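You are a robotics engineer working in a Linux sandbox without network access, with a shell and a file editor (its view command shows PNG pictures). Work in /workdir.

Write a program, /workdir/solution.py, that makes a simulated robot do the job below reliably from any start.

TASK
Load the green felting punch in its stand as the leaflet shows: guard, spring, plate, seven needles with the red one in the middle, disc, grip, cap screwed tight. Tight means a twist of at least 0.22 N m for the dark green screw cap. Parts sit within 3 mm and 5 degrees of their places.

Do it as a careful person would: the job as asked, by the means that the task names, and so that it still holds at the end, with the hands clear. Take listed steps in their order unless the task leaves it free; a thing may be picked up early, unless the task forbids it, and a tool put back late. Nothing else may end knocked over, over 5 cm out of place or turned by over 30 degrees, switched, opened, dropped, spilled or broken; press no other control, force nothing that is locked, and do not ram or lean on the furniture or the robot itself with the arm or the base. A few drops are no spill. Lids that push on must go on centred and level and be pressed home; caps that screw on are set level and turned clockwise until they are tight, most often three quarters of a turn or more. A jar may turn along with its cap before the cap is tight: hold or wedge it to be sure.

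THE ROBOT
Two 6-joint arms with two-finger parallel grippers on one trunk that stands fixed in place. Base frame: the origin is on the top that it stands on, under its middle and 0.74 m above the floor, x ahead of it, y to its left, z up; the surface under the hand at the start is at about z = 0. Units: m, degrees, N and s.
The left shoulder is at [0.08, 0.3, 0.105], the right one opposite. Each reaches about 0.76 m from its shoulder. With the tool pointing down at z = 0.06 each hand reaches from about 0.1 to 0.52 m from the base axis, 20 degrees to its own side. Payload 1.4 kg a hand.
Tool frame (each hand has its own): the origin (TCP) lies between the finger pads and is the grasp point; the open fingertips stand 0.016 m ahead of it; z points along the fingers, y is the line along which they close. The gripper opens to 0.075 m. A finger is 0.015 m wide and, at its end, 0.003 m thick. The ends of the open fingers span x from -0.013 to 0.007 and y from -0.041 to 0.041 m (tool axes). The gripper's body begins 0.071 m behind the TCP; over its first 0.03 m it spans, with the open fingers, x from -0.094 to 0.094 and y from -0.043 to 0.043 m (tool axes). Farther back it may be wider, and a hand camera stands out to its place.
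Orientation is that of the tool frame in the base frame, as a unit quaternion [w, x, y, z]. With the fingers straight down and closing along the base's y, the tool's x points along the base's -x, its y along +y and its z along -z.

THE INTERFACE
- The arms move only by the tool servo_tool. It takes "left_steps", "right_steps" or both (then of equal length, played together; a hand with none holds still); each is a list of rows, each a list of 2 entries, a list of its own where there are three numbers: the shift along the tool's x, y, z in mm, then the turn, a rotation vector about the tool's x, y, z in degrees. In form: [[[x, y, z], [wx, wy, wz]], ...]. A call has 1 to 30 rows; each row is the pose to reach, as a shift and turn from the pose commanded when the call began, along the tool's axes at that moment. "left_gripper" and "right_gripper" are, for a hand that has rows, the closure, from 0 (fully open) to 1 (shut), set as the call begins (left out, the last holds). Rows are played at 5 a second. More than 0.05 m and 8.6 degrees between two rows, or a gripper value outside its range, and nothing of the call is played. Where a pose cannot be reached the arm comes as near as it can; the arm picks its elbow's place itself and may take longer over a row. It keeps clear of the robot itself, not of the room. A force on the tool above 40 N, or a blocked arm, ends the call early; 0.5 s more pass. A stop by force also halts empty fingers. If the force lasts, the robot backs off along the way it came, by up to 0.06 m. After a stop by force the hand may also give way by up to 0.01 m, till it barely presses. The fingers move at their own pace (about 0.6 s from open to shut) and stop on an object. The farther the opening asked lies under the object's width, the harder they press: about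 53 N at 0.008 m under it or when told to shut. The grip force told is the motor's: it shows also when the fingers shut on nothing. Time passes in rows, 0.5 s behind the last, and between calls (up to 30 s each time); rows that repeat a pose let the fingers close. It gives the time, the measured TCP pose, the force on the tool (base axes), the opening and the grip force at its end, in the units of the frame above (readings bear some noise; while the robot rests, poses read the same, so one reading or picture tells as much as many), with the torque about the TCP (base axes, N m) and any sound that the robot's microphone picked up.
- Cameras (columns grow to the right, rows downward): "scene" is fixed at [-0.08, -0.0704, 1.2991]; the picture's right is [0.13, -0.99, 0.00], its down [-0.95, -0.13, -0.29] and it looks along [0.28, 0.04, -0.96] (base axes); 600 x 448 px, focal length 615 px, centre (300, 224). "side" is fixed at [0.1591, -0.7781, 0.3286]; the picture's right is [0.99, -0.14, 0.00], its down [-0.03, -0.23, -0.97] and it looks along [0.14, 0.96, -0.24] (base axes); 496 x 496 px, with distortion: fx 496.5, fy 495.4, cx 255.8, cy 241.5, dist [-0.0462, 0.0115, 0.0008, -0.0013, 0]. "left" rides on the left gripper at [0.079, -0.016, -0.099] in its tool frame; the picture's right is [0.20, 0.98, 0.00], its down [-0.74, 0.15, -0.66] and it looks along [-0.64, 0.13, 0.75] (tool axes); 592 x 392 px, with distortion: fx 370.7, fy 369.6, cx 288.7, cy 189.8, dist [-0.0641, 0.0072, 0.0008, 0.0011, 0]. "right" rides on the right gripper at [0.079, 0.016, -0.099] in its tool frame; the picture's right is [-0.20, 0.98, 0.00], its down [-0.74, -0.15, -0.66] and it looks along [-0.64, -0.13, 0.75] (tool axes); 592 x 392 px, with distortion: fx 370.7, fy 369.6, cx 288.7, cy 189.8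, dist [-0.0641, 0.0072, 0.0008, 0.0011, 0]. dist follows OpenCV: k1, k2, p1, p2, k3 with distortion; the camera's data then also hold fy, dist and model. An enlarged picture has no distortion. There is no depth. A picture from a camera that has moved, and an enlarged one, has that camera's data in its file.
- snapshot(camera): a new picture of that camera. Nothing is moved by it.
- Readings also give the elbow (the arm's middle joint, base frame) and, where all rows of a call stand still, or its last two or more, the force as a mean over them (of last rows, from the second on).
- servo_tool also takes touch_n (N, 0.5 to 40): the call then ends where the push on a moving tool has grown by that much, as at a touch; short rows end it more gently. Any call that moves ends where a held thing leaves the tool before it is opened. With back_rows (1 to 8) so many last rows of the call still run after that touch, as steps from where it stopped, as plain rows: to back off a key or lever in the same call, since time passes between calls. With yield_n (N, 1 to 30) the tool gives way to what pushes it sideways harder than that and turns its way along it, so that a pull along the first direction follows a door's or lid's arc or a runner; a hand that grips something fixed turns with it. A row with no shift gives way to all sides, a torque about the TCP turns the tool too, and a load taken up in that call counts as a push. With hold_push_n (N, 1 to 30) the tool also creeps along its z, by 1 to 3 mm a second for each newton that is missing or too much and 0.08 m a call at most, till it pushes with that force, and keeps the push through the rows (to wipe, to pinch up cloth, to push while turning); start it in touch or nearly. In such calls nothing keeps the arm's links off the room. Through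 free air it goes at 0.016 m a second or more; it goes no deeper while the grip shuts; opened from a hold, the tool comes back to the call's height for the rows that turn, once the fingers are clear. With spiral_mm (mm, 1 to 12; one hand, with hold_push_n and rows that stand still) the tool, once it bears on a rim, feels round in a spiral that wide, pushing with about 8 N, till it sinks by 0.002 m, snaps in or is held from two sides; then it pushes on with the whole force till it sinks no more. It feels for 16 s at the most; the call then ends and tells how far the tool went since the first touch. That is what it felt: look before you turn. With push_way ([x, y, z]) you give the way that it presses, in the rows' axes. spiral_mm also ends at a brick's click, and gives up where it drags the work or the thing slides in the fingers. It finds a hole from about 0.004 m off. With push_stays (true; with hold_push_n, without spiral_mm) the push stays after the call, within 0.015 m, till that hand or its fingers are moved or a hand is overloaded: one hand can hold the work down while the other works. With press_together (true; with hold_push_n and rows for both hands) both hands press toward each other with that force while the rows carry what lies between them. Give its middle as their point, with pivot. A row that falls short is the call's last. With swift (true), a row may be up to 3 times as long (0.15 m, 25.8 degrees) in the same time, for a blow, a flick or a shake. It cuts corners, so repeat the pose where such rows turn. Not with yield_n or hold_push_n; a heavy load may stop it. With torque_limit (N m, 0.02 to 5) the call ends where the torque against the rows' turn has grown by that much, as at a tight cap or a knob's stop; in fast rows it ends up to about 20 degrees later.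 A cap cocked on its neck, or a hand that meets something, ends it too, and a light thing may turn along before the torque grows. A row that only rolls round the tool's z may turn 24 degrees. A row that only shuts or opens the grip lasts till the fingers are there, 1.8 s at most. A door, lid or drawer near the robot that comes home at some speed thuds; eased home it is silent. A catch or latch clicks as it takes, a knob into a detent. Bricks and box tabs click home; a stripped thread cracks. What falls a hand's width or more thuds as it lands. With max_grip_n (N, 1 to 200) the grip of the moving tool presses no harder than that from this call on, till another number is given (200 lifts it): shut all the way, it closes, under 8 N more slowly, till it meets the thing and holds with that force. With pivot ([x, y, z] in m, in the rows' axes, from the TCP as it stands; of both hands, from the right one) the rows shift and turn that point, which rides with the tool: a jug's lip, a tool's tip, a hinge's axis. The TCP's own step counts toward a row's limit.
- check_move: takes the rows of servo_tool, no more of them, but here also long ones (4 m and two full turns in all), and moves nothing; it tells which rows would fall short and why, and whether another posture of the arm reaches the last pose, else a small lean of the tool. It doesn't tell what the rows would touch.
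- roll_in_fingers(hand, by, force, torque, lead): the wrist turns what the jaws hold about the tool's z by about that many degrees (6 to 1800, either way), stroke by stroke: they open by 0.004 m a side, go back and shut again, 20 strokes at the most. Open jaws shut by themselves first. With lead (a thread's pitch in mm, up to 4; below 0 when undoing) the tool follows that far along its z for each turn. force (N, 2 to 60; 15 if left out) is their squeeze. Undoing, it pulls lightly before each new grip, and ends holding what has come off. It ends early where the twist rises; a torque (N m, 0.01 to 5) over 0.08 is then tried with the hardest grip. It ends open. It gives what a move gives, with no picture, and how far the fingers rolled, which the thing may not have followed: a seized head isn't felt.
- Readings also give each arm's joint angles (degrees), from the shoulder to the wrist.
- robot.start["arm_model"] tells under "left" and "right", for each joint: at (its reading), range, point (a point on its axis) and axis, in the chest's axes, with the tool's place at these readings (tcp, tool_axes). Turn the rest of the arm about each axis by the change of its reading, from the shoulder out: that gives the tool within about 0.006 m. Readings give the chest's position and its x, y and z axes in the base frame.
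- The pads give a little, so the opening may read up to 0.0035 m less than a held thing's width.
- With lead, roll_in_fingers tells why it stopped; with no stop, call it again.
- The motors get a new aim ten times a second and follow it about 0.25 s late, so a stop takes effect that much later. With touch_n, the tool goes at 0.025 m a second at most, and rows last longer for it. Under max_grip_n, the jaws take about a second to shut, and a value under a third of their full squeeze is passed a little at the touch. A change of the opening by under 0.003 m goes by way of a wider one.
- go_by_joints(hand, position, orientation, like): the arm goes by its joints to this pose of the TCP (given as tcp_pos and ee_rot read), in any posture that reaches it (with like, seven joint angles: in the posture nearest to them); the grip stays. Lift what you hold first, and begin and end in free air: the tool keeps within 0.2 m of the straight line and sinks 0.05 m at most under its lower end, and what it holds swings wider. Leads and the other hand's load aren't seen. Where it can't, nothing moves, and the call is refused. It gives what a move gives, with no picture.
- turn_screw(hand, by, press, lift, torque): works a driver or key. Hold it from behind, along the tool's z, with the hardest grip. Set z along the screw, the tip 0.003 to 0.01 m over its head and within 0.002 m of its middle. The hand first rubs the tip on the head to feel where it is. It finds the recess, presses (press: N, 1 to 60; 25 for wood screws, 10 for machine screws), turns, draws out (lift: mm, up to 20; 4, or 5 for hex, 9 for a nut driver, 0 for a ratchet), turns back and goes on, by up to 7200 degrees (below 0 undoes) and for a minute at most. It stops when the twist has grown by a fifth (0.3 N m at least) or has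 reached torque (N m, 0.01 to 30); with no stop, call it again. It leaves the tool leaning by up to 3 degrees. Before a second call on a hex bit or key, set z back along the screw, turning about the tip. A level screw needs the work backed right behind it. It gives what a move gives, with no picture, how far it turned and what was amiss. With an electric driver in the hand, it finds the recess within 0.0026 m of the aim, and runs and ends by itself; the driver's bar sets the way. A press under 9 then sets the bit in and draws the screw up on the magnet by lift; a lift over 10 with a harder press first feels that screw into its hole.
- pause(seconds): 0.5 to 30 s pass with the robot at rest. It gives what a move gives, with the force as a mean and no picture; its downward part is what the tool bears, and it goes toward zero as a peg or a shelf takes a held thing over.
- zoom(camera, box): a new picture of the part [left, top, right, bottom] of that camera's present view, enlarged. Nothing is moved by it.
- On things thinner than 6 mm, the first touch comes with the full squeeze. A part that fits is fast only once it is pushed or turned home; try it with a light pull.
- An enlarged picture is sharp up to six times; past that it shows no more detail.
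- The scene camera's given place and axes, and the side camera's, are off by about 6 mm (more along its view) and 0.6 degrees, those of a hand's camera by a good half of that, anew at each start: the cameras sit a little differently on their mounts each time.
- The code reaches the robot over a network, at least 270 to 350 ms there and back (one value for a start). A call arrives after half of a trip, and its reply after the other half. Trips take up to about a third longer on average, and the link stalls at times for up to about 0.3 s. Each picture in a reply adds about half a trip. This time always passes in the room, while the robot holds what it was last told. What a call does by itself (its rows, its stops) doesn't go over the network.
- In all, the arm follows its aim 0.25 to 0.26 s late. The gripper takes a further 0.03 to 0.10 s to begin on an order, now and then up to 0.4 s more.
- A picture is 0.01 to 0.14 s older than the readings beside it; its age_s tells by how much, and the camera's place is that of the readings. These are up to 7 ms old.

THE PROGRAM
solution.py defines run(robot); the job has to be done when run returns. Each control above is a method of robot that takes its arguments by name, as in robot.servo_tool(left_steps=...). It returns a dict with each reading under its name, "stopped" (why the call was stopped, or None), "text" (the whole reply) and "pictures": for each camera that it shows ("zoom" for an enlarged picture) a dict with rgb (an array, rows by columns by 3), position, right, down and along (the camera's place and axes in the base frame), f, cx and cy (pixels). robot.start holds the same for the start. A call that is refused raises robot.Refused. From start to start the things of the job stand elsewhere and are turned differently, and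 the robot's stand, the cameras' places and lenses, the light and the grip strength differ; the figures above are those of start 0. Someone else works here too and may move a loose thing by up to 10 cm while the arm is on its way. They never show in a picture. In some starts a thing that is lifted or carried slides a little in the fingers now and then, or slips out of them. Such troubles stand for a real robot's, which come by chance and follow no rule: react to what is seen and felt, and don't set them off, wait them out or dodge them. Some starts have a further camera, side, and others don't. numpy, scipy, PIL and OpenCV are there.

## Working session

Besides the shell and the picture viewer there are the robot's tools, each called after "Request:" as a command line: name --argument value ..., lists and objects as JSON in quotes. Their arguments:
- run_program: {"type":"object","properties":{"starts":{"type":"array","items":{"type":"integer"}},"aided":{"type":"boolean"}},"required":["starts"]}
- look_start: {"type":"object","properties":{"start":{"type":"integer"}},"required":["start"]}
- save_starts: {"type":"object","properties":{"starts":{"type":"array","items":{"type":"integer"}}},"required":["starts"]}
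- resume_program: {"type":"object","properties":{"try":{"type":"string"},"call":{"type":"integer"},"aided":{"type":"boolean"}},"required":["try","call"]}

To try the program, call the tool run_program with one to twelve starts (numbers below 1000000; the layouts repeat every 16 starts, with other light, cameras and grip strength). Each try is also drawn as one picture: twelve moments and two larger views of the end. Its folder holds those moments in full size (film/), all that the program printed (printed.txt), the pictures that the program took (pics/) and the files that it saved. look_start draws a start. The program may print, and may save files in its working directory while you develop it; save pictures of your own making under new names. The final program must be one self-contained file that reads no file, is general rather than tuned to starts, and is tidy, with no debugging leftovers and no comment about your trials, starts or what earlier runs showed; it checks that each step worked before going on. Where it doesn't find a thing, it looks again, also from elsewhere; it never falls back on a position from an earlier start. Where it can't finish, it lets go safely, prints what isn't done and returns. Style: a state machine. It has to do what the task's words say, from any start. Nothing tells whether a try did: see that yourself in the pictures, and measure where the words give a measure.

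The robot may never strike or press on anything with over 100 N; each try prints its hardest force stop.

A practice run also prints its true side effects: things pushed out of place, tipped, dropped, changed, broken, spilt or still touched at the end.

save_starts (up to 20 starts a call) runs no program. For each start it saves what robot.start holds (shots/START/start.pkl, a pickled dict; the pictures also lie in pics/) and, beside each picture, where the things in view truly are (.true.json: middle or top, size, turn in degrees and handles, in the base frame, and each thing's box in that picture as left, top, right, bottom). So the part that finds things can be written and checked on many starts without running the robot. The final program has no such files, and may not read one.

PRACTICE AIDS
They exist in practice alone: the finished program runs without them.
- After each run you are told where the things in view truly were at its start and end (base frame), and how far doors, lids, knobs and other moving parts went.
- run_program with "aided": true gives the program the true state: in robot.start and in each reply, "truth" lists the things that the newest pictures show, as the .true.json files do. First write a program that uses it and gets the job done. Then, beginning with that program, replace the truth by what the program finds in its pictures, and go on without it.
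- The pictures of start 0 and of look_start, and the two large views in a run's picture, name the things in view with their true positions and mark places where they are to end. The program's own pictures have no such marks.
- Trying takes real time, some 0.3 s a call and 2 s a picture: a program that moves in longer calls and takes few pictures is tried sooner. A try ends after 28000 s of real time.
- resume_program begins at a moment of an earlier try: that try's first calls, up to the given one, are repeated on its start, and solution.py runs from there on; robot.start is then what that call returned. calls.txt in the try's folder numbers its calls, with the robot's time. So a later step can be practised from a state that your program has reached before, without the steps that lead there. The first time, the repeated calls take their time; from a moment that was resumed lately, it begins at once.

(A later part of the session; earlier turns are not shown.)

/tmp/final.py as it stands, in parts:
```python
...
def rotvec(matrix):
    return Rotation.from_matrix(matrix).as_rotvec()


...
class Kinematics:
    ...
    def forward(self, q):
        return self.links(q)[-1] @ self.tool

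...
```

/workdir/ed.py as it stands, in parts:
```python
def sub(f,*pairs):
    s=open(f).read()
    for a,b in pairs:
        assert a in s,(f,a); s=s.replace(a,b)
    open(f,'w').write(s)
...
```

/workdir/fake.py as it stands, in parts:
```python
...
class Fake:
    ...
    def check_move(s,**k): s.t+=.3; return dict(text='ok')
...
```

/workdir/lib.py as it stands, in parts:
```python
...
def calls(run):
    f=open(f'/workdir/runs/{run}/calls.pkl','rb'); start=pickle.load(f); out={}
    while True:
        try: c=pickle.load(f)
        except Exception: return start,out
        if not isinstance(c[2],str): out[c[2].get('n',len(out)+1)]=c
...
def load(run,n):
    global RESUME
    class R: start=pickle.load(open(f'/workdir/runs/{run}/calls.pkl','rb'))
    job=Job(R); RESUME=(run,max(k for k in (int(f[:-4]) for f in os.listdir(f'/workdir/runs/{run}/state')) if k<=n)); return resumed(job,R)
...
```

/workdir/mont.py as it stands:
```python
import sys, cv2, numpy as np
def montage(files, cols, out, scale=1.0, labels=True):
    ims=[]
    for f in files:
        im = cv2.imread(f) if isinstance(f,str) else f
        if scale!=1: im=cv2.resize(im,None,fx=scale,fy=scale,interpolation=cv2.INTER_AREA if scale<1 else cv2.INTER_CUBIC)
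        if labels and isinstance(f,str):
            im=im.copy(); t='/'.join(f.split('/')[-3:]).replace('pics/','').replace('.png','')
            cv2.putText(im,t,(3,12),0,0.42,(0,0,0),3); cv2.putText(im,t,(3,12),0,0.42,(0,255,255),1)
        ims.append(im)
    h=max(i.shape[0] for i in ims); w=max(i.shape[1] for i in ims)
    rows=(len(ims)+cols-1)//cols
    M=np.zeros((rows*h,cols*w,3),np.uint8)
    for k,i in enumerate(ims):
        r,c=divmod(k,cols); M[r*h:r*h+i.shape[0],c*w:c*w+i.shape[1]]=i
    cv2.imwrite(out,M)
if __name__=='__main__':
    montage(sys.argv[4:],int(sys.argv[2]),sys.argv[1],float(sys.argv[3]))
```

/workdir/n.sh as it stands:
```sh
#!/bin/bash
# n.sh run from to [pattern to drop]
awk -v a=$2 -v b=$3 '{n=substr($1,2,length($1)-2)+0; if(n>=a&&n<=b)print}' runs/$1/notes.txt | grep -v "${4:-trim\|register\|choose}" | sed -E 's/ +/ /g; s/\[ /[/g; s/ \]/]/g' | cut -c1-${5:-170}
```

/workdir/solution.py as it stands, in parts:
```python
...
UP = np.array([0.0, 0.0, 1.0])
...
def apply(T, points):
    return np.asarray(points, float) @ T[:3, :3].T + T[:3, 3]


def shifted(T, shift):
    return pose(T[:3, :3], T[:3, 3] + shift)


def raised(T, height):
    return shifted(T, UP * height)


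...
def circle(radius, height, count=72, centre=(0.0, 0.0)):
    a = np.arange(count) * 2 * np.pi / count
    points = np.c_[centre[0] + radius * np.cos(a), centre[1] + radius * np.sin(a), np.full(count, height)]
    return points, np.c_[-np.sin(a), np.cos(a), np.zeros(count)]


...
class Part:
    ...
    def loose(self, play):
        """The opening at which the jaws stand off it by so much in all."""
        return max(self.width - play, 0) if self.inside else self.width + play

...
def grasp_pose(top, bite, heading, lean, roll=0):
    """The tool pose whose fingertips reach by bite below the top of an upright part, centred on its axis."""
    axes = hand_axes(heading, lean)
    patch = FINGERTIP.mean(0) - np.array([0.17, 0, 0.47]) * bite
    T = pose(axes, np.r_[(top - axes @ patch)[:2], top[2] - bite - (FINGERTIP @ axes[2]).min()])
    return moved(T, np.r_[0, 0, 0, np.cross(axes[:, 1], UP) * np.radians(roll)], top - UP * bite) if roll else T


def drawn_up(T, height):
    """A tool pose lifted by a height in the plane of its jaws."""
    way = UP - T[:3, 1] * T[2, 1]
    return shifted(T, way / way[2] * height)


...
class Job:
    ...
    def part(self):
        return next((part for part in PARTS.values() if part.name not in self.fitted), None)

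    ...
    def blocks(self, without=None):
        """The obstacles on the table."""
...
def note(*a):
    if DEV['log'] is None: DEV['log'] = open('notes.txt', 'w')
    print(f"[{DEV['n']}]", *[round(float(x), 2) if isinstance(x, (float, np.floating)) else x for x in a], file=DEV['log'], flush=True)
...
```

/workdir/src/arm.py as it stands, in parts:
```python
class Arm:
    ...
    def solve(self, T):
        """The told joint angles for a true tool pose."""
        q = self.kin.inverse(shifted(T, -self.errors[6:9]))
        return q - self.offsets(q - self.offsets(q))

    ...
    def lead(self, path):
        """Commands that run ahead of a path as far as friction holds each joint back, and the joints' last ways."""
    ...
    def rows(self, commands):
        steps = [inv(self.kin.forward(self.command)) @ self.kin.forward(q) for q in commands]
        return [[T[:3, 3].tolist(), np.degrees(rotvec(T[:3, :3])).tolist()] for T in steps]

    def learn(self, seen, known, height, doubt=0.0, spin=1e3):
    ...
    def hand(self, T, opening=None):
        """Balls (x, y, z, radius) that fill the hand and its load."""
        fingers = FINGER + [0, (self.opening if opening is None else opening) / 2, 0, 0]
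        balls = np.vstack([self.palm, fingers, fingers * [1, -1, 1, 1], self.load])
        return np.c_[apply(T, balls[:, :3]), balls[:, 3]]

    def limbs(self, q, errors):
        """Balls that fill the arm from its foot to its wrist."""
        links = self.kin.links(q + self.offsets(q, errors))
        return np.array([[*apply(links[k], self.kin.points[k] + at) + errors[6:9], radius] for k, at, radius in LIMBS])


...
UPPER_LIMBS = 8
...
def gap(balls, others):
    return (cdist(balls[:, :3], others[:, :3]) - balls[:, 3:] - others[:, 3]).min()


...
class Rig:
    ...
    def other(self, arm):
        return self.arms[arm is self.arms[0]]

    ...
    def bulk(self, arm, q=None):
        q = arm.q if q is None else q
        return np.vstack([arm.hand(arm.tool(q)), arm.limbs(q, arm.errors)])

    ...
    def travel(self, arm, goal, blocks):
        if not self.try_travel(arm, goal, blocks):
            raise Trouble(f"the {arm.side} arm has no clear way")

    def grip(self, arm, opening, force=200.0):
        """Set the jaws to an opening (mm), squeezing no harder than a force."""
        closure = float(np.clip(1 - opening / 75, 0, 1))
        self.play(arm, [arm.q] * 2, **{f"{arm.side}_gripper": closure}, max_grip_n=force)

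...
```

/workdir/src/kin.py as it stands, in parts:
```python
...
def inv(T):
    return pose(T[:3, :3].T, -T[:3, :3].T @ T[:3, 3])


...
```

```bash
cd /workdir && sed -n 420,814p src/job.py; cat src/dev.py src/head.py mk.sh final.sh
```

```text
        rig.grip(arm, 14)
        q = rig.vantage(arm, apply(rack, SLOTS + UP * NEEDLE.high),
                        lambda b, e, d: abs(wrap(b - across, 180)) / 20 + abs(e - 40) / 10 + abs(d - 215) / 40,
                        self.blocks(), rig.bulk(other), extent=12)
        rig.travel(arm, q, self.blocks())
        view, T = self.standing_rack(arm, UP * 65, 90, range(len(SLOTS)))
        self.places["rack"], self.needles = upright(T[:3, 3] * [1, 1, 0], bearing(T[:2, 0])), {}
        for k, slot in enumerate(SLOTS):
            needle, (support,) = find_needle([view], T @ upright(slot), 40, 75, span=3, swing=5)
            red, green, _ = np.median(needle_colours(view, needle, np.arange(PAINT + 2, 75)), 0)
            note(" slot", k, support, red, green, _, apply(inv(T) @ needle, [0, 0, 70]) - slot)  #dev
            if support > 0.3:
                self.needles[k] = green < 0.55 * red
        return "draw"

    def draw(self):
        """Take a needle in the rack, draw it a little way out, and see that the rack stays down."""
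        part, rack = self.part, self.places["rack"]
        slots = [k for k, red in self.needles.items() if red == (part.hole == 0)]
        if not slots:
            raise Trouble(f"the rack does not hold the {part.name}")
        slot = SLOTS[slots[0]]
        hole = np.r_[slot[:2], RACK.high]
        way = self.approach(part, apply(rack, slot + UP * NEEDLE.high), NEEDLE_LIFT, self.blocks("rack"), bearing(rack[:2, 0]))
        arm = self.arm
        view, rack = self.standing_rack(arm, hole, 55, self.needles)
        T, (support,) = find_needle([view], rack @ upright(slot), 40, 75, span=3, swing=5)
        note("needle", slots[0], apply(inv(rack) @ T, [0, 0, 70]) - slot, tilt_of(T), support); show("see needle", [view], [(NEEDLE, T)], [(RACK, rack)])  #dev
        if support < 0.3:
            raise Trouble(f"the {part.name} is not in its slot")
        del self.needles[slots[0]]
        self.take(part, upright(apply(T, [0, 0, 45]) - UP * 45), way, TRIAL_LIFT)
        with contextlib.suppress(Trouble):
            view, after = self.rack_view(arm, hole, 55, self.needles)
            was, now = apply(rack, hole), apply(after, hole)
            note("after lift", now - was, np.linalg.norm(np.cross(now - was, unit(was - view.eye))), arm.opening, arm.force)  #dev
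            if np.linalg.norm(np.cross(now - was, unit(was - view.eye))) < 3:
                return "draw_out"
        self.rig.line(arm, drawn_up(arm.tool(), (T - arm.tool() @ self.held)[2, 3]), pace=3, free=False)
        self.let_go(CRUISE + RACK.high)
        raise Trouble(f"the {part.name} sticks in the rack")

    def draw_out(self):
        """Lift a needle that slides freely in its slot clear of the rack."""
        self.rig.line(self.arm, raised(self.arm.tool(), NEEDLE_LIFT - TRIAL_LIFT), pace=6)
        return "carry"

    def aside(self, part):
        """How far a part's place lies off the barrel's axis."""
        return apply(self.fitted["plate"], HOLES[part.hole]) * [1, 1, 0] if part.hole else np.zeros(3)

    def goal(self, height):
        """The pose of the present part at a height over its place."""
        return self.places["barrel"] @ upright(self.aside(self.part) + UP * height, self.turn)

    def watch(self, target, postures):
        """The posture in which the other hand's camera sees a target from the side, clear of the working arm."""
        rig, arm = self.rig, self.arm
        other, bulk = rig.other(arm), np.vstack([rig.bulk(arm, q) for q in postures])
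        own = bearing(target - (arm.tool(postures[0]) @ arm.mount)[:3, 3])
        if other.opening < 70:
            rig.grip(other, 75)
        sight = target - (other.tool() @ other.mount)[:3, 3]
        if (not self.swerve and abs(wrap(bearing(sight) - own, 180)) > 55 and np.linalg.norm(sight) < 240
                and rig.sees(other, other.q, target, 28, bulk) and rig.room(other, other.q, (), other=bulk) > 5):
            return other.q + other.slack
        across = own + 90 + self.swerve
        return rig.vantage(other, [target], lambda b, e, d: abs(wrap(b - across, 180)) / 20 + abs(e - 30) / 12 + d / 80,
                           self.blocks(), bulk, extent=38)

    def carry(self):
        """Bring the part over its place, and the other hand's camera beside it."""
        rig, arm, part = self.rig, self.arm, self.part
        load, arm.load = arm.load, arm.load[:0]
        room, self.turn = self.plan_place(arm, part, self.held)
        arm.load = load
        note("place room", room)  #dev
        if not self.holding():
            raise Trouble(f"the {part.name} has slipped out of the hand")
        if room < -8 and part.shape is not NEEDLE:
            self.troubles[len(self.fitted)] += 1
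            return "set_down"
        if room < -8:
            raise Trouble(f"the {part.name} cannot be held over the barrel")
        postures = [arm.solve(self.goal(height) @ inv(self.held)) for height in (part.mouth + 17, part.stages[-1][0])]
        other, watch = rig.other(arm), self.watch(self.goal(part.mouth + part.shape.high / 5)[:3, 3], postures)
        if rig.room(other, watch, ()) < 12:
            if rig.room(arm, postures[0], ()) < 5:
                rig.travel(other, other.rest, self.blocks())
            rig.travel(arm, postures[0], self.blocks())
        rig.travel(other, watch, self.blocks())
        rig.travel(arm, postures[0], self.blocks())
        rig.travel(other, watch, self.blocks())
        return "insert"

    def register(self, arm, view, others):
        """Set an arm's errors right by the sight of the punch, if enough of that is in the picture."""
        barrel, stack = self.places["barrel"], self.stack()
        if len(visible_outline(view, stack, barrel, others)[0]) < 60:
            return
        T, support = find(view, stack, barrel, others, tilt=0.1, spin=0.1, span=8, depths=(0,))
        support = loose_support(view, stack, T, others, support)
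        if support > 0.4 and self.part and self.part.shape in (NEEDLE, DISC):
            T = fit([view], PLATE, T @ self.fitted["plate"], [*others, (BARREL, T)], tilt=0.1, spin=5.0,
                    reaches=(0.7, 0.35, 0.15))[0]
            if arm is self.arm:
                self.fitted["plate"] = upright(UP * PARTS["plate"].seat, bearing((inv(barrel) @ T)[:2, 0]))
            T = T @ inv(self.fitted["plate"])
        shift = apply(barrel, UP * 95) - apply(T, UP * 95)
        note("  register", arm.side, shift, support)  #dev
        if support < min(0.24 + 0.025 * np.linalg.norm(shift), 0.5):
            show("lost", [view], [(stack, T)], others)  #dev
            raise Trouble(f"the {arm.side} camera does not find the barrel")
        arm.errors[6:9] += shift
        view.T = shifted(view.T, shift)

    def barrel_views(self, low, high, others=()):
        """Both hands' views of the punch between two heights, the working hand's first."""
        others, views = [*others, *((Jaws(arm.opening), arm.tool()) for arm in self.rig.arms)], []
        radius = max((high - low) / 2 + 8, 46 if "disc" in self.fitted else 38)
        for arm in (self.arm, self.rig.other(self.arm)):
            views.append(self.rig.look(arm, apply(self.places["barrel"], UP * (low + high) / 2), radius))
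            self.register(arm, views[-1], others)
        return views

    def measure(self):
        """See where the held part is. Returns its pose."""
        arm, part, shape = self.arm, self.part, self.part.shape
        if not self.holding():
            raise Trouble(f"the {part.name} has slipped out of the hand")
        guess = arm.tool() @ self.held
        top = apply(guess, [0, 0, shape.high - (part.bite if shape is NEEDLE else 0)])[2]
        views = self.barrel_views(70, top, [(shape, guess)])
        guess = arm.tool() @ self.held
        others = [(self.stack(), self.places["barrel"]), (Jaws(arm.opening if part.inside else part.width), arm.tool())]
        if shape is NEEDLE:
            T, support = find_needle(views, guess, max(2, 106 - guess[2, 3]), shape.high - part.bite - 1)
        else:
            found, pinch = [], apply(guess, UP * (shape.high - part.bite / 2))
            for swing in np.radians([0, -6, 6, -12, 12, -18, 18]):
                trial = moved(guess, np.r_[0, 0, 0, arm.tool()[:3, 1] * swing], pinch)
                found.append(find_in_pair(views, shape, trial, others, tilt=3, spin=0.01 + part.period, span=8, keep=2))
                if np.mean(found[-1][1]) > 0.62:
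                    break
            T, support = max(found, key=lambda item: sum(item[1]))
            support = [loose_support(view, shape, T, others, share) for view, share in zip(views, support)]
        note("measure", part.name, "foot", (T - self.goal(0))[:3, 3], "tilt", np.degrees(T[:2, 2]), "change", (T - guess)[:3, 3], np.array(support), arm.opening, true_place(part, self)); show("measure " + part.name, views, [(shape, T), others[0]], others)  #dev
        if min(support) < 0.25:
            raise Trouble(f"the {part.name} is not seen in the hand")
        self.held = inv(arm.tool()) @ T
        if shape is not PLATE:
            self.turn += bearing((inv(guess) @ T)[:2, 0])
        return T

    def centre(self, height, within):
        """Centre the held part over its place, its foot at about a height. Returns the true height."""
        arm, part = self.arm, self.part
        outside = height == part.mouth
        point = UP * min(part.mouth - height, part.shape.high) * (part.shape in (GUARD, SPRING, NEEDLE))
        turned = np.array([1.3, 1.3, 1.2 if part.shape is PLATE else 12.0])
        for attempt in range(6):
            if attempt or outside:
                self.rig.trim(arm, self.goal(height) @ inv(self.held), apply(self.held, point), 0.8 * within, turned)
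            T = self.measure()
            if T[2, 3] > height + 5 and not outside:
                raise Trouble(f"the {part.name} does not go in")
            slack = 1 + 0.25 * max(attempt - 1, 0)
            askew = apart(T, self.goal(0))[1] if part.shape is PLATE else tilt_of(T)
            if np.linalg.norm((apply(T, point) - self.goal(0)[:3, 3])[:2]) < within * slack and askew < 2 * slack:
                return T[2, 3]
            height = height if outside else T[2, 3]
        raise Trouble(f"the {part.name} does not come to the middle")

    def insert(self):
        """Lower the part into its place stage by stage, centring it at each, and let it go."""
        rig, arm, part = self.rig, self.arm, self.part
        self.offered = True
        self.measure()
        rig.line(arm, self.goal(part.mouth + 0.5) @ inv(self.held), pace=3)
        now = part.mouth
        for height, within in part.stages:
            if height < part.mouth:
                rig.line(arm, raised(arm.tool(), height - now), pace=max(2.0, (now - height) / 8), free=False)
                note("lowered", (arm.tool() @ self.held - self.goal(0))[:3, 3], arm.force)  #dev
            now = self.centre(height, within) if within else (arm.tool() @ self.held)[2, 3]
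            if now > height + 5:
                raise Trouble(f"the {part.name} does not go in")
        self.released = True
        self.let_go(max(self.stack().high, now + part.shape.high, part.seat + part.shape.high) + 12)
        return "check"

    def find_released(self, views):
        """The pose of a round part that was let go, home or caught on its way there; None if it does not show."""
        part, screens, found = self.part, self.screens(self.part.name), []
        spins = {SPRING: np.arange(0, 360, 15), CAP: np.arange(0, 22.5, 2.8), PLATE: np.arange(-20, 21, 4)}.get(part.shape, [0])
        snags = np.arange(part.mouth - 4, max(part.seat + 3, 84 - part.shape.high), -2)
        for height in (*snags, part.seat):
            tilts = [np.zeros(3)] if height == part.seat else [np.zeros(3), *circle(0.09, 0, 6)[0]]
            trials = [moved(self.goal(height) @ upright([0, 0, 0], spin), np.r_[0, 0, 0, tilt],
                            self.goal(height + part.shape.high)[:3, 3]) for tilt in tilts for spin in spins]
            T, support = fit(views, part.shape, best_match(views, part.shape, trials, screens), screens,
                             shift=1, tilt=2, spin=0.01 + part.period)
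            found.append((sum(support) / max(np.count_nonzero(support), 1) + 0.2 * (height == part.seat), T))
        note("  hypotheses", np.array([s for s, _ in found]))  #dev
        support, T = max(found, key=lambda item: item[0])
        return T if support > 0.53 else None

    def find_released_needle(self, views):
        """The pose of a needle that was let go, by the paint on its head; None if it does not show."""
        seat, rim = self.goal(self.part.seat), apply(self.places["barrel"], circle(18.6, 105)[0])

        def paint(points):
            return np.array([warmth(view.sample(view.project(apply(seat, points))))
                             - np.median(warmth(view.sample(view.project(rim)))) for view in views])

        lifts = np.arange(1, 52)
        painted = paint(np.outer(NEEDLE.high + lifts, UP)).min(0) > 0.2
        note("  paint", paint(HEAD).max(1), lifts[painted])  #dev
        if paint(HEAD).max(1).mean() > 0.13:
            return raised(seat, painted.argmin()) if painted[:5].all() else seat
        return raised(seat, lifts[painted].max()) if painted.sum() > 12 else None

    def peer(self, swerve):
        """Bring the working hand's camera over the punch, and the other hand's beside it."""
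        rig, arm, target = self.rig, self.arm, apply(self.places["barrel"], UP * 95)
        other, toward = rig.other(arm), bearing(target[:2] - arm.kin.base) + swerve
        q = rig.vantage(arm, [target], lambda b, e, d: abs(b - toward) / 20 + abs(e - 65) / 6 + d / 80,
                        self.blocks(), rig.bulk(other))
        rig.travel(arm, q, self.blocks())
        rig.travel(other, self.watch(target, [q]), self.blocks())

    def review(self):
        """Look at the punch from new places."""
        self.peer(self.swerve)
        return "check"

    def check(self):
        """See that the part sits in its place. The guard does when it has dropped out of sight."""
        part, barrel = self.part, self.places["barrel"]
        seat = self.goal(part.seat)
        for swerve in (0, -25, 25):
            if swerve:
                self.peer(swerve)
            views = self.barrel_views(65, max(part.seat + part.shape.high, 110), [(part.shape, seat)])
            T = self.find_released_needle(views) if part.shape is NEEDLE else self.find_released(views)
            T = seat if T is None and part.shape is GUARD and self.released else T
            show("placed " + part.name, views, [(part.shape, seat if T is None else T)], [(BARREL, barrel)])  #dev
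            if T is not None:
                break
        self.offered = self.released = False
        if T is None:
            raise Trouble(f"the {part.name} is not in the punch")
        note("placed", part.name, (T - self.goal(0))[:3, 3], tilt_of(T), apart(T, seat)[1], true_place(part, self))  #dev
        if T[2, 3] > part.seat + 2.2 or (apart(T, seat)[1] if part.shape is PLATE else tilt_of(T)) > 4:
            self.caught, self.offered = T, True
            return "retake"
        self.fitted[part.name] = upright((inv(barrel) @ seat)[:3, 3], bearing((inv(barrel) @ T)[:2, 0]))
        return "choose"

    def retake(self):
        """Lift a part that has not gone home off the punch again."""
        part, axes = self.part, self.arm.tool()[:3, :3]
        self.troubles[len(self.fitted)] += 1
        if self.hopeless:
            return "clear"
        self.rig.grip(self.arm, part.loose(12))
        way = bearing(axes[:2, 1]) - 90, 180 - tilt_of(axes)
        self.take(part, self.caught, way, part.mouth + 17 - self.caught[2, 3])
        return "carry"

    def plan_strokes(self, top):
        """The arm, lean and headings of the best clockwise stroke round the cap."""
        rig, options, blocks = self.rig, [], self.blocks("barrel")
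        for arm, lean in itertools.product(rig.arms, range(0, 31, 5)):
            other, stroke = rig.other(arm), []
            bulk, radial = rig.bulk(other, other.rest), bearing(top[:2] - arm.kin.base)
            for heading in radial + np.arange(90, -91, -10):
                postures = [arm.solve(grasp_pose(top, bite, heading, lean)) for bite in (CAP_BITE + 5, -18)]
                free = min(rig.room(arm, q, blocks, 65, bulk) for q in postures) > 15
                stroke = [*stroke[-10:], heading] if free else []
                if stroke:
                    options.append((len(stroke) - lean / 10 - abs(np.mean(stroke) - radial) / 100, arm, lean, stroke))
        return max(options, key=lambda option: option[0])[1:]

    def round_cap(self, heading, bite=CAP_BITE):
        """The tool pose round the cap for a heading."""
        top = apply(self.places["barrel"] @ self.fitted["cap"], UP * CAP.high)
        return grasp_pose(top, bite, heading, self.stroke[0])

    def see_cap(self):
        """Measure how far down the cap has got. Returns its pose."""
        barrel = self.places["barrel"]
        views = self.barrel_views(60, 135)
        others = [(GRIP, barrel @ upright(UP * PARTS["grip"].seat)), (Jaws(self.arm.opening), self.arm.tool())]
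        T, support = find_in_pair(views, CAP, barrel @ self.fitted["cap"], others, tilt=3, spin=22.5, span=4, keep=2,
                                  spins=np.arange(0, 22.5, 2.8))
        note("cap", (T - barrel)[:3, 3], tilt_of(T), wrap(bearing(T[:2, 0]), 22.5), np.array(support), true_place(PARTS["cap"], self), [(t["yaw"], t["tilt"]) for t in DEV["last"].get("truth", []) if t["name"] in (NAMES["cap"], NAMES["barrel"])]); show("cap", views, [(CAP, T)], others)  #dev
        if min(support) < 0.25:
            raise Trouble("the cap is not seen on the barrel")
        self.fitted["cap"] = upright(UP * T[2, 3], bearing((inv(barrel) @ T)[:2, 0]))
        return T

    def tighten(self):
        """Bring an open hand round the cap, and the other hand's camera beside it."""
        rig = self.rig
        top = apply(self.places["barrel"] @ self.fitted["cap"], UP * CAP.high)
        self.arm, *self.stroke = self.plan_strokes(top)
        arm, other, headings = self.arm, rig.other(self.arm), self.stroke[1]
        note("strokes", arm.side, self.stroke[0], headings[0], headings[-1])  #dev
        postures = [arm.solve(self.round_cap(heading, bite)) for bite in (-15, CAP_BITE) for heading in headings]
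        bulk = np.vstack([rig.bulk(arm, q) for q in postures])
        watch = rig.vantage(other, [top - UP * 35], lambda b, e, d: abs(e - 22) / 10 + d / 80, self.blocks(), bulk)
        rig.travel(other, watch, self.blocks())
        rig.grip(arm, 65)
        rig.travel(arm, postures[0], self.blocks())
        rig.travel(other, watch, self.blocks())
        self.see_cap()
        rig.line(arm, self.round_cap(headings[0]), pace=5)
        return "screw"

    def screw(self):
        """Turn the cap clockwise by one stroke, near the end of its thread bit by bit until the twist is enough."""
        rig, arm, (_, (first, *_, last)) = self.rig, self.arm, self.stroke
        rig.take_hold(arm)
        rig.trim(arm, self.round_cap(first), np.zeros(3), within=0.8)
        rig.grip(arm, 0, force=SQUEEZE + 5)
        if not PARTS["cap"].fills(arm.opening):
            raise Trouble("the jaws have not got hold of the cap")
        heading, twist = first, 0.0
        while heading > last and twist < TIGHT:
            free_turn = min(FREE_TURN - self.turned, (self.fitted["cap"][2, 3] - CAP_HOME) * 360 / PITCH + heading - first)
            turn = min(max(free_turn, 5), heading - last)
            headings = np.linspace(heading, heading - turn, int(turn / 4) + 2)[1:]
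            heading, self.turned = heading - turn, self.turned + turn
            if stopped := rig.follow(arm, [arm.solve(self.round_cap(h, CAP_BITE + 1 + (first - h) * PITCH / 360))
                                           for h in headings], free=False):
                raise Trouble(f"the {arm.side} arm was stopped: {stopped}")
            twist = arm.moment[2]
            note(" turned", self.turned, heading - bearing(arm.tool()[:2, 1]) + 90, "F", arm.force, "M", arm.moment, arm.opening)  #dev
        self.fitted["cap"] = self.fitted["cap"] @ upright(UP * (heading - first) * PITCH / 360, heading - first)
        rig.grip(arm, 65)
        if twist >= TIGHT or self.turned > FREE_TURN + 720:
            self.tight = twist >= TIGHT
            return "prove"
        rig.follow(arm, [arm.solve(self.round_cap(h)) for h in np.linspace(heading, first, 16)])
        self.see_cap()
        return "screw"

    def prove(self):
        """See that the cap has become tight at the end of its thread, and not by catching on the way."""
        self.rig.line(self.arm, raised(self.arm.tool(), CAP_BITE + 15))
        if self.see_cap()[2, 3] > CAP_HOME + 2.5:
            self.tight = False
            raise Trouble("the cap has not come down")
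        return "clear"

    def holding(self):
        return self.arm is not None and len(self.arm.load) > 0 and self.part.fills(self.arm.opening)

    def recover(self):
        """Lift the hand clear after a trouble; go on with what it still holds, or else look afresh."""
        rig, arm = self.rig, self.arm
        if arm is not None:
            if not self.holding():
                arm.load = arm.load[:0]
                rig.grip(arm, (self.part or PARTS["cap"]).loose(12))
            with contextlib.suppress(Trouble):
                for _ in range(12):
                    if min(block.clearance(arm.hand(arm.tool())) for block in self.blocks()) < 8:
                        rig.line(arm, raised(arm.tool(), 15), pace=4)
        if self.holding():
            stuck = self.troubles[len(self.fitted)] % 2 == 0 and self.part.shape is not NEEDLE
            return "set_down" if stuck or self.hopeless else "carry"
        if self.hopeless or self.tight:
            return "clear"
        return "review" if self.offered else "survey"

    def clear(self):
        self.park()


def run(robot):
    job = Job(robot)
    job = resumed(job, robot)  #dev
    while job.state:
        if checkpoint(job): break  #dev
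        try:
            job.state = getattr(job, job.state)()
        except (Trouble, robot.Refused) as trouble:
            note("TROUBLE", job.state, trouble)  #dev
            job.troubles[len(job.fitted)] += 1
            job.state = "recover" if job.troubles[len(job.fitted)] < RETRIES + 4 else None
    left = [name for name in PARTS if name not in job.fitted] + ["tightening the cap"] * (not job.tight)
    if left:
        print("Not done:", ", ".join(left))


import os, pickle, time, json
np.set_printoptions(precision=2, suppress=True, linewidth=190)
DEV = dict(calls=[], records=[], n=0, time=0, truth={}, log=None, dir='dbg')
def note(*a):
    if DEV['log'] is None: DEV['log'] = open('notes.txt', 'w')
    print(f"[{DEV['n']}]", *[round(float(x), 2) if isinstance(x, (float, np.floating)) else x for x in a], file=DEV['log'], flush=True)
def record(kind, **k): DEV['records'].append(dict(k, kind=kind, n=DEV['n']))
def show(tag, views, items=(), others=()):
    os.makedirs(DEV['dir'], exist_ok=True); ims = []
    record('show', tag=tag, views=[v.T for v in views], poses=[T for _, T in items])
    for view in views:
        im = np.ascontiguousarray(view.rgb[:, :, ::-1]).copy()
        for k, (sh, T) in enumerate(items):
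            p, t = visible_outline(view, sh, T, [o for o in list(items) + list(others) if o[0] is not sh])
            for u in view.project(apply(T, p)): cv2.circle(im, tuple(np.round(u * 16).astype(int)), 10, [(255, 0, 255), (0, 255, 255), (255, 128, 0)][k % 3], -1, cv2.LINE_AA, 4)
        ims.append(im[::-1, ::-1] if view.T[2, 1] > 0 else im)
    h = max(i.shape[0] for i in ims)
    cv2.imwrite(f"{DEV['dir']}/{DEV['n']:04d}_{tag.replace(' ', '_')}.jpg", np.hstack([np.pad(i, ((0, h - i.shape[0]), (0, 0), (0, 0))) for i in ims]), [cv2.IMWRITE_JPEG_QUALITY, 92])
NAMES = dict(barrel='green punch barrel', rack='beech needle rack', leaflet='punch leaflet', guard='clear guard tube', spring='guard spring', plate='white needle plate', disc='black pressure disc', grip='orange grip ring', cap='dark green screw cap')
def true_place(part, job):
    for t in DEV.get('last', {}).get('truth', []):
        if t['name'] == NAMES['barrel']: DEV['off'] = job.places['barrel'][:3, 3] - np.array(t['centre']) * [1000, 1000, 0]
    tr = DEV.get('last', {}).get('truth', []); c = (job.goal(0) if job.part else job.places['barrel'])[:3, 3] - DEV.get('off', 0)
    ts = [t for t in tr if t['name'] == NAMES.get(part.name) or (part.shape is NEEDLE and 'needle' in t['name'] and t['name'] not in NAMES.values() and np.linalg.norm(np.array(t['centre'][:2]) * 1000 - c[:2]) < 5)]
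    return ' '.join(f"TRUE {np.round(np.array(t['centre'][:2]) * 1000 - c[:2])} t{t.get('tilt')} z{t.get('foot_top_z')}" for t in ts)
RESUME, STOP = None, None
def _plain(o): return {k: v for k, v in o.__dict__.items() if k not in ('rig', 'arm', 'kin', 'robot', 'arms')}
def checkpoint(job):
    note('STATE', job.state, job.part.name if job.part else '', 't', DEV['time'])
    os.makedirs('state', exist_ok=True)
    pickle.dump(dict(job=_plain(job), arm=job.arm and job.arm.side, arms=[_plain(a) for a in job.rig.arms], n=DEV['n']), open(f"state/{DEV['n']}.pkl", 'wb'))
    return STOP and STOP(job)
def resumed(job, robot):
    if RESUME:
        d = pickle.load(open(f'/workdir/runs/{RESUME[0]}/state/{RESUME[1]}.pkl', 'rb')); job.__dict__.update(d['job']); DEV['n'] = d['n']
        for a, x in zip(job.rig.arms, d['arms']):
            a.__dict__.update(x)
            if a.side == d['arm']: job.arm = a
    return job
class Recorder:
    def __init__(s, robot):
        s.r, s.start, s.Refused = robot, robot.start, robot.Refused
        if RESUME: s.start = pickle.load(open(f'/workdir/runs/{RESUME[0]}/calls.pkl', 'rb'))
        s.file = open('calls.pkl', 'wb'); pickle.dump(s.start, s.file)
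    def __getattr__(s, name):
        def call(**k):
            try: r = getattr(s.r, name)(**k)
            except s.Refused as e:
                pickle.dump((name, k, str(e)), s.file); note('REFUSED', name, e); raise
            DEV['n'] += 1; DEV['time'] = r.get('time', DEV['time']); DEV['last'] = r
            for l in r.get('text', '').split('\n'):
                if 'sound' in l or 'heard' in l: note('SOUND', l)
            keep = dict(r, pictures={c: dict(p, rgb=cv2.imencode('.png', p['rgb'])[1]) for c, p in r.get('pictures', {}).items()})
            keep['n'] = DEV['n']; pickle.dump((name, k, keep), s.file); s.file.flush()
            return r
        return call
_run = run
def run(robot):
    t = time.time()
    try: _run(Recorder(robot))
    finally:
        pickle.dump(DEV['records'], open('records.pkl', 'wb')); note('real', time.time() - t, 'cpu', time.process_time())
"""Load the felting punch in its stand and screw its cap tight.

The scene camera finds the parts. One hand fits each of them while both hand cameras measure it against the barrel,
as the arms' own readings are too rough for that. Job is the state machine; lengths are in mm, angles in degrees,
and poses are 4 x 4 matrices in the base frame.
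"""

#!/bin/bash
cat src/kin.py src/vis.py src/shapes.py src/arm.py src/scene.py src/job.py "$@" src/dev.py > solution.py && python3 -m py_compile solution.py
#!/bin/bash
cat src/head.py src/kin.py src/vis.py src/shapes.py src/arm.py src/scene.py src/job.py | grep -v '  #dev$' > ${1:-solution.py} && python3 -m py_compile ${1:-solution.py} && ! grep -n 'note(\|show(\|record(\|DEV\|#dev' ${1:-solution.py}
```

```bash
cd /workdir && grep -h REFUSED runs/02[2-5]*/notes.txt | cut -c1-200 | sed 's/^\[[0-9]*\]//' | sort | uniq -c | sort -rn | head; ./n.sh 025_start86 140 260 trim 170 | head -70; cat lib.py | head -50
```

```text
      5  REFUSED go_by_joints it found no way there; nothing moved
[140] lowered [0.02 -0.14 77.2] [0.3 -0.7 1.7]
[141] register left [0.03 0.01 0.6] 0.79
[142] register right [-0.22 -0.32 0.24] 0.77
[142] measure spring foot [0.1 -0.22 77.55] tilt [0.21 -0.18] change [0.05 -0.09 -0.25] [0.56 0.44] 31.9 TRUE [0. 0.] t0 z[0.078, 0.102]
[144] STATE check spring t 214.2
[145] register left [0.08 0.19 -0.4] 0.86
[146] register right [0.34 0.16 -0.26] 0.77
[146] hypotheses [0.18 0.17 0.17 0.17 0.16 0.2 0.21 0.22 0.23 0.26 0.27 0.27 0.27 0.32 0.26 0.36 0.72]
[146] placed spring [-0.44 0.36 55.] 1.51 116.7 TRUE [0. 0.] t0 z[0.055, 0.079]
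[146] STATE choose plate t 214.2
[146] STATE pick plate t 214.2
[146] grasp plan plate 1.31 left (-70, 20, 0)
[151] grasp plan plate 1.69 left (-160, 20, 0)
[154] grasp plan plate 2.31 left (-40, 20, 0)
[159] grasp plan plate 2.69 left (170, 20, 0)
[162] grasp plan plate 3.23 left (-80, 10, 0)
[167] grasp plan plate 3.31 left (-70, 30, 0)
[172] grasp plan plate 3.54 left (-10, 20, 0)
[177] grasp plan plate 3.69 left (-160, 30, 0)
[180] grasp plan plate 3.91 left (-160, 10, 0)
[181] grasp plan plate 4.24 left (-50, 10, 0)
[186] grasp plan plate 4.31 left (-70, 20, 0)
[191] grasp plan plate 4.31 left (-40, 30, 0)
[196] TROUBLE pick the robot is in its own way at the plate
[196] STATE recover plate t 283.4
[197] STATE survey plate t 285.1
[210] found leaflet 1.0
[210] found rack 0.95
[211] standing [261.92 194.36 -15.02] -4.06 0.83
[211] found grip 0.88 [372. -198. 0.] next 0.06
[211] found cap 0.71 [284. -56. 0.] next 0.0
[211] found plate 0.8 [11. 159. 0.] next 0.15
[211] found disc 0.86 [86. -64. 0.] next 0.0
[211] STATE calibrate plate t 294.3
[211] STATE choose plate t 294.3
[211] STATE pick plate t 294.3
[211] grasp plan plate 4.69 left (-160, 20, 0)
[224] grasp plan plate 4.93 left (170, 30, 0)
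[237] grasp plan plate 5.07 left (170, 10, 0)
[250] grasp plan plate 5.23 left (-20, 10, 0)
[255] grasp plan plate 5.31 left (-40, 20, 0)
[260] grasp plan plate 5.35 left (-70, 40, 0)
import pickle,sys,glob,os,json,time
exec(compile(''.join(open(f'/workdir/src/{n}.py').read() for n in ('kin','vis','shapes','arm','scene','job','dev') if os.path.exists(f'/workdir/src/{n}.py')),'/workdir/solution.py','exec'))
from mont import montage
DEV['dir']='/workdir/v/dbg'; DEV['log']=sys.stdout
def calls(run):
    f=open(f'/workdir/runs/{run}/calls.pkl','rb'); start=pickle.load(f); out={}
    while True:
        try: c=pickle.load(f)
        except Exception: return start,out
        if not isinstance(c[2],str): out[c[2].get('n',len(out)+1)]=c
def pic(c):
    p=list(c[2]['pictures'].values())[0]; return dict(p,rgb=cv2.imdecode(p['rgb'],1))
def recs(run): return pickle.load(open(f'/workdir/runs/{run}/records.pkl','rb'))
def overlay(view,items,scale=1,others=()):
    im=cv2.resize(view.rgb[:,:,::-1],None,fx=scale,fy=scale,interpolation=cv2.INTER_CUBIC)
    for k,(sh,T) in enumerate(items):
        p,t=visible_outline(view,sh,T,others)
        for u in (view.project(apply(T,p))+.5)*scale-.5: cv2.circle(im,tuple(np.round(u*16).astype(int)),12,(255,0,255),-1,cv2.LINE_AA,4)
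    return np.ascontiguousarray(im[::-1,::-1]) if view.T[2,1]>0 else im
import inspect
def tune(make,samples,keys=None,its=10,tilt=3,spin=.01,shift=5,reach0=4):
    d={k:p.default for k,p in inspect.signature(make).parameters.items()}; ks=keys or list(d)
    for it in range(its):
        sh=make(**d); shs=[make(**{**d,k:d[k]+.001}) for k in ks]; A=np.eye(len(ks))*2.; b=np.zeros(len(ks)); sup=[]
        reach=reach0 if it<3 else 2 if it<6 else 1
        for x in samples:
            v,T,oth=x
            if shift>.01: T,_=fit([v],sh,T,oth,spin=spin,tilt=tilt,shift=shift,reaches=(reach/5,)); x[1]=T
            eye=apply(inv(T),v.eye); p,t=visible_outline(v,sh,T,oth)
            if len(p)<5: continue
            uv,nn=in_picture(v,T,p,t); o,c=nearest_edges(v,uv,nn,reach); w=c/(1+(o/(.7*reach))**2)**2; sup.append(np.mean(c*(abs(o)<1)))
            Jp=edge_jacobian(v,apply(T,p),nn,apply(T,[0,0,sh.high])); Jd=[]
            for s2 in shs:
                p2=s2.outline(eye)[0]; p2=p2[cdist(p,p2).argmin(1)]; Jd.append(np.clip(((v.project(apply(T,p2))-uv)*nn).sum(1)/.001,-30,30))
            Jd=np.array(Jd).T; P=np.diag(1/np.r_[[shift]*3,np.radians([tilt]*3)]**2)
            Hpp=Jp.T@(Jp*w[:,None])+P; Hpd=Jp.T@(Jd*w[:,None]); gp=Jp.T@(w*o)
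            A+=Jd.T@(Jd*w[:,None])-Hpd.T@np.linalg.solve(Hpp,Hpd); b+=Jd.T@(w*o)-Hpd.T@np.linalg.solve(Hpp,gp)
        for k,s in zip(ks,np.linalg.solve(A,b)): d[k]+=s
    print({k:round(float(x),2) for k,x in d.items()},len(samples),np.round(np.percentile(sup,[10,50,90]),2)); return make(**d)
def plot(series,size=(330,300),title='',lim=None,lines=False):
    im=np.full((size[1],size[0],3),255,np.uint8); al=np.vstack([s for s in series if len(s)] or [np.zeros((1,2))])
    lo,hi=(al.min(0),al.max(0)) if lim is None else np.array(lim,float); sp=np.maximum(hi-lo,1e-3); lo=lo-.08*sp; sp=sp*1.14
    f=lambda p:(int((p[0]-lo[0])/sp[0]*size[0]),int(size[1]-(p[1]-lo[1])/sp[1]*size[1]))
    for ax in (0,1):
        st=min([m*10.**e for m in (1,2,5) for e in range(-3,4)],key=lambda s:abs(np.log(sp[ax]/s/7)))
        for v in np.arange(np.ceil(lo[ax]/st),(lo[ax]+sp[ax])/st)*st:
            a,b=lo.copy(),lo+sp; a[ax]=b[ax]=v; cv2.line(im,f(a),f(b),(150,)*3 if abs(v)<1e-9 else (225,)*3); cv2.putText(im,f'{v:g}',(f(a)[0]+1,f(a)[1]-2),0,.33,(0,0,0))
    C=[(200,60,0),(0,0,220),(0,150,0),(200,0,200),(0,160,220),(0,0,0)]
    for k,s in enumerate(series):
        for p in s: cv2.circle(im,f(p),2,C[k%6],-1)
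```

```bash
cd /workdir && cat > an_wrap.py <<'E'
import lib, glob, os, numpy as np, pickle
for d in sorted(glob.glob('runs/02[45]*')):
    f=open(d+'/calls.pkl','rb'); pickle.load(f)
    while True:
        try: name,k,r=pickle.load(f)
        except EOFError: break
        if name in('servo_tool','check_move'):
            rows=k.get('left_steps') or k.get('right_steps')
            w=np.array([x[1] for x in rows]); j=np.linalg.norm(np.diff(np.vstack([[0,0,0],w]),axis=0),axis=1).max()
            if (name=='servo_tool' and j>8.7) or (name=='check_move' and j>200):
                print(d[5:],r['n'] if isinstance(r,dict) else r,name,round(j),round(np.linalg.norm(w,axis=1).max()),r.get('stopped'), r['text'][:90].replace('\n',' ') if name=='check_move' else '')
E
python3 an_wrap.py | head -60
```

```text
025_start85 571 check_move 357 180 None right hand would fall short: row 16 (row 16: the arm would meet the robot's body; short by
025_start85 572 check_move 357 180 None right hand would fall short: row 17 (row 17: the arm would meet the robot's body; short by
025_start85 573 check_move 350 178 None right hand would fall short: row 15 (row 15: the arm would meet the robot's body; short by
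025_start85 574 check_move 357 180 None right hand would fall short: row 17 (row 17: the arm would meet the robot's body; short by
025_start85 575 check_move 350 178 None right hand would fall short: row 16 (row 16: the arm would meet the robot's body; short by
025_start85 578 check_move 357 180 None right hand would fall short: row 16 (row 16: the arm would meet the robot's body; short by
025_start85 579 check_move 357 180 None right hand would fall short: row 17 (row 17: the arm would meet the robot's body; short by
025_start85 580 check_move 350 178 None right hand would fall short: row 15 (row 15: the arm would meet the robot's body; short by
025_start85 581 check_move 357 180 None right hand would fall short: row 17 (row 17: the arm would meet the robot's body; short by
025_start85 582 check_move 350 178 None right hand would fall short: row 16 (row 16: the arm would meet the robot's body; short by
025_start85 595 check_move 347 178 None right hand would fall short: row 18, 19, 20 (row 18: joint 4, 6 at its end (1 is at the sh
025_start85 596 check_move 347 180 None right hand would fall short: row 15 (row 15: the arm would meet the robot's body; short by
025_start85 597 check_move 347 180 None right hand would fall short: row 16 (row 16: the arm would meet the robot's body; short by
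025_start85 598 check_move 347 180 None right hand would fall short: row 17 (row 17: the arm would meet the robot's body; short by
025_start85 599 check_move 347 180 None right hand would fall short: row 17 (row 17: the arm would meet the robot's body; short by
025_start85 602 check_move 347 178 None right hand would fall short: row 18, 19, 20 (row 18: joint 4, 6 at its end (1 is at the sh
025_start85 603 check_move 347 180 None right hand would fall short: row 15 (row 15: the arm would meet the robot's body; short by
025_start85 604 check_move 347 180 None right hand would fall short: row 16 (row 16: the arm would meet the robot's body; short by
025_start85 605 check_move 347 180 None right hand would fall short: row 17 (row 17: the arm would meet the robot's body; short by
025_start85 606 check_move 347 180 None right hand would fall short: row 17 (row 17: the arm would meet the robot's body; short by
025_start86 213 check_move 347 175 None left hand would fall short: row 15 (row 15: the arm would meet the robot's body; short by 
025_start86 214 check_move 347 175 None left hand would fall short: row 16 (row 16: the arm would meet the robot's body; short by 
025_start86 215 check_move 348 179 None left hand would fall short: row 15 (row 15: the arm would meet the robot's body; short by 
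025_start86 216 check_move 347 175 None left hand would fall short: row 17 (row 17: the arm would meet the robot's body; short by 
025_start86 217 check_move 347 180 None left hand would fall short: row 15 (row 15: the arm would meet the robot's body; short by 
025_start86 220 check_move 347 175 None left hand would fall short: row 15 (row 15: the arm would meet the robot's body; short by 
025_start86 221 check_move 347 175 None left hand would fall short: row 16 (row 16: the arm would meet the robot's body; short by 
025_start86 222 check_move 348 179 None left hand would fall short: row 15 (row 15: the arm would meet the robot's body; short by 
025_start86 223 check_move 347 175 None left hand would fall short: row 17 (row 17: the arm would meet the robot's body; short by 
025_start86 224 check_move 347 180 None left hand would fall short: row 15 (row 15: the arm would meet the robot's body; short by 
025_start86 226 check_move 347 179 None left hand would fall short: row 14, 15, 16, 17, 18 (row 14: joint 4, 6 at its end (1 is at
025_start86 227 check_move 347 179 None left hand would fall short: row 15, 16, 17, 18, 19 (row 15: joint 4, 6 at its end (1 is at
025_start86 228 check_move 347 174 None left hand would fall short: row 15, 16, 17, 18, 19, 20 (row 15: joint 4 at its end (1 is a
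025_start86 229 check_move 347 179 None left hand would fall short: row 16, 17, 18, 19, 20 (row 16: joint 4 at its end (1 is at th
025_start86 230 check_move 347 174 None left hand would fall short: row 16, 17, 18, 19, 20, 21 (row 16: joint 4 at its end (1 is a
025_start86 233 check_move 347 179 None left hand would fall short: row 14, 15, 16, 17, 18 (row 14: joint 4, 6 at its end (1 is at
025_start86 234 check_move 347 179 None left hand would fall short: row 15, 16, 17, 18, 19 (row 15: joint 4, 6 at its end (1 is at
025_start86 235 check_move 347 174 None left hand would fall short: row 15, 16, 17, 18, 19, 20 (row 15: joint 4 at its end (1 is a
025_start86 236 check_move 347 179 None left hand would fall short: row 16, 17, 18, 19, 20 (row 16: joint 4 at its end (1 is at th
025_start86 237 check_move 347 174 None left hand would fall short: row 16, 17, 18, 19, 20, 21 (row 16: joint 4 at its end (1 is a
025_start86 239 check_move 347 178 None left hand would fall short: row 15, 16, 17, 18 (row 15: joint 4, 6 at its end (1 is at the
025_start86 240 check_move 347 178 None left hand would fall short: row 16, 17, 18, 19 (row 16: joint 4, 6 at its end (1 is at the
025_start86 241 check_move 347 177 None left hand would fall short: row 15, 16, 17, 18, 19, 20 (row 15: joint 4 at its end (1 is a
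025_start86 242 check_move 347 178 None left hand would fall short: row 17, 18, 19, 20 (row 17: joint 4, 6 at its end (1 is at the
025_start86 243 check_move 347 177 None left hand would fall short: row 16, 17, 18, 19, 20, 21 (row 16: joint 4 at its end (1 is a
025_start86 246 check_move 347 178 None left hand would fall short: row 15, 16, 17, 18 (row 15: joint 4, 6 at its end (1 is at the
025_start86 247 check_move 347 178 None left hand would fall short: row 16, 17, 18, 19 (row 16: joint 4, 6 at its end (1 is at the
025_start86 248 check_move 347 177 None left hand would fall short: row 15, 16, 17, 18, 19, 20 (row 15: joint 4 at its end (1 is a
025_start86 249 check_move 347 178 None left hand would fall short: row 17, 18, 19, 20 (row 17: joint 4, 6 at its end (1 is at the
025_start86 250 check_move 347 177 None left hand would fall short: row 16, 17, 18, 19, 20, 21 (row 16: joint 4 at its end (1 is a
025_start86 286 check_move 353 180 None left hand would fall short: row 17 (row 17: the arm would meet the robot's body; short by 
025_start86 287 check_move 353 180 None left hand would fall short: row 18 (row 18: the arm would meet the robot's body; short by 
025_start86 288 check_move 352 180 None left hand would fall short: row 17 (row 17: the arm would meet the robot's body; short by 
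025_start86 289 check_move 353 180 None left hand would fall short: row 18 (row 18: the arm would meet the robot's body; short by 
025_start86 290 check_move 352 180 None left hand would fall short: row 18 (row 18: the arm would meet the robot's body; short by 
025_start86 292 check_move 347 176 None left hand would fall short: row 15 (row 15: joint 4 at its end (1 is at the shoulder); sho
025_start86 293 check_move 347 176 None left hand would fall short: row 15 (row 15: joint 4 at its end (1 is at the shoulder); sho
025_start86 294 check_move 347 178 None left hand would fall short: row 15 (row 15: joint 4 at its end (1 is at the shoulder); sho
025_start86 295 check_move 347 176 None left hand would fall short: row 16 (row 16: joint 4 at its end (1 is at the shoulder); sho
025_start86 296 check_move 347 176 None left hand would fall short: row 16 (row 16: joint 4 at its end (1 is at the shoulder); sho
```

```bash
cd /workdir && python3 an_wrap.py | grep servo | head -20; python3 an_wrap.py | cut -d' ' -f1 | uniq -c; python3 - <<'E'
import lib
s,c=lib.calls('025_start86')
for n in range(146,197):
    if c[n][0]=='check_move': print(n,len(c[n][1].get('left_steps',[])),c[n][2]['text'][:420].replace('\n',' | '))
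E
```

```text
     20 025_start85
    100 025_start86
148 17 every row is in reach
151 9 left hand would fall short: row 2, 4, 5, 6 (row 2: the arm would meet the robot's body; short by 0.006 m and 0.0 degrees; another posture of the arm reaches the last pose)
153 0 every row is in reach
156 6 every row is in reach
159 9 left hand would fall short: row 4, 5 (row 4: the arm would meet the robot's body; short by 0.012 m and 0.0 degrees; another posture of the arm reaches the last pose)
161 0 every row is in reach
164 8 every row is in reach
167 9 left hand would fall short: row 5 (row 5: the arm would meet the robot's body; short by 0.003 m and 0.0 degrees; another posture of the arm reaches the last pose)
169 5 every row is in reach
172 9 left hand would fall short: row 2, 4, 5, 6, 9 (row 2: the arm would meet the robot's body; short by 0.014 m and 0.0 degrees; no clear posture reaches the last pose from here; it does with the tool turned by [14.0, 5.0, 0.0] degrees about the base axes)
174 11 every row is in reach
177 9 left hand would fall short: row 4, 5 (row 4: the arm would meet the robot's body; short by 0.003 m and 0.0 degrees; another posture of the arm reaches the last pose)
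179 0 every row is in reach
183 8 every row is in reach
186 9 left hand would fall short: row 2, 4, 5 (row 2: the arm would meet the robot's body; short by 0.006 m and 0.0 degrees; another posture of the arm reaches the last pose)
188 5 every row is in reach
191 9 left hand would fall short: row 2, 4, 5, 6 (row 2: the arm would meet the robot's body; short by 0.006 m and 0.0 degrees; another posture of the arm reaches the last pose)
193 6 every row is in reach
196 9 left hand would fall short: row 4, 5 (row 4: the arm would meet the robot's body; short by 0.014 m and 0.0 degrees; another posture of the arm reaches the last pose)
```

```bash
cd /workdir && python3 - <<'E'
import ed
ed.sub('src/arm.py',('''        steps = [inv(self.kin.forward(self.command)) @ self.kin.forward(q) for q in commands]
        return [[T[:3, 3].tolist(), np.degrees(rotvec(T[:3, :3])).tolist()] for T in steps]
''','''        """Joint commands as steps of the tool; their turns run on evenly past half a turn."""
        rows, turn = [], np.zeros(3)
        for q in commands:
            T = inv(self.kin.forward(self.command)) @ self.kin.forward(q)
            least = np.degrees(rotvec(T[:3, :3]))
            turn = min(least, least * (1 - 360 / max(np.linalg.norm(least), 90)), key=lambda way: np.linalg.norm(way - turn))
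            rows.append([T[:3, 3].tolist(), turn.tolist()])
        return rows
'''))
E
cat ed.py; ls exp | head -30
```

```text
def sub(f,*pairs):
    s=open(f).read()
    for a,b in pairs:
        assert a in s,(f,a); s=s.replace(a,b)
    open(f,'w').write(s)
def between(f,a,b,new):
    s=open(f).read(); i=s.index(a); j=s.index(b,i+1) if b else len(s); open(f,'w').write(s[:i]+new+s[j:])
alljam.py
base.py
draws.py
draws2.py
draws3.py
draws4.py
draws5.py
e10.py
e2.py
e3.py
e4.py
e5.py
e6.py
e7.py
e8.py
e9.py
scan.py
stop_guard.py
unjam.py
```

```bash
cd /workdir && python3 - <<'E'
import ed
ed.sub('src/arm.py',('''            least = np.degrees(rotvec(T[:3, :3]))
            turn = min(least, least * (1 - 360 / max(np.linalg.norm(least), 90)), key=lambda way: np.linalg.norm(way - turn))
''','''            short = np.degrees(rotvec(T[:3, :3]))
            long = short * (1 - 360 / max(np.linalg.norm(short), 1e-30))
            turn = min(short, long, key=lambda way: np.linalg.norm(way - turn))
'''))
E
cat > exp/map6.py <<'E'

RESUME=('025_start86',146)
def STOP(job):
    rig=job.rig; part=job.part; top=apply(job.places[part.name],UP*part.shape.high); blocks=job.blocks(part.name)
    arm=rig.arms[0]; other=rig.arms[1]
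    rig.travel(other, other.rest, job.blocks()); rig.grip(arm, part.loose(12))
    rig.travel(arm, arm.solve(raised(grasp_pose(top,part.bite,-80,10),70)), job.blocks())
    out=[]
    for heading in range(-200,21,10):
        for lean in range(0,41,5):
            g=grasp_pose(top,part.bite,heading,lean)
            ps=[arm.solve(T) for T in (drawn_up(g,58),drawn_up(g,-3))]
            if min(map(arm.kin.margin,ps))<4: continue
            room=min(rig.room(arm,q,blocks,part.loose(12),rig.bulk(other)) for q in ps)
            if room<-15: continue
            ps+=[arm.solve(shifted(g,off)) for off in circle(8,-5,6)[0]]
            path=list(np.linspace(arm.q,ps[0],9))[1:-1]
            t=rig.robot.check_move(left_steps=arm.rows(arm.lead(path+ps)[0]))['text']
            t2=rig.robot.check_move(left_steps=arm.rows(path+ps))['text']
            own=gap(arm.hand(arm.kin.forward(ps[1]),51),arm.limbs(ps[1],0*arm.errors)[:UPPER_LIMBS])
            note(heading,lean,ps[1],room,own,t[26:].split('(')[0],'|',t2[26:].split('(')[0], 'body' in t)
            out.append((heading,lean,path+ps,t2,arm.lead(path+ps)[0],t))
    pickle.dump(out,open('map.pkl','wb'))
    return True
E
./mk.sh && cat exp/map6.py >> solution.py
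```

```text
(no output)
```

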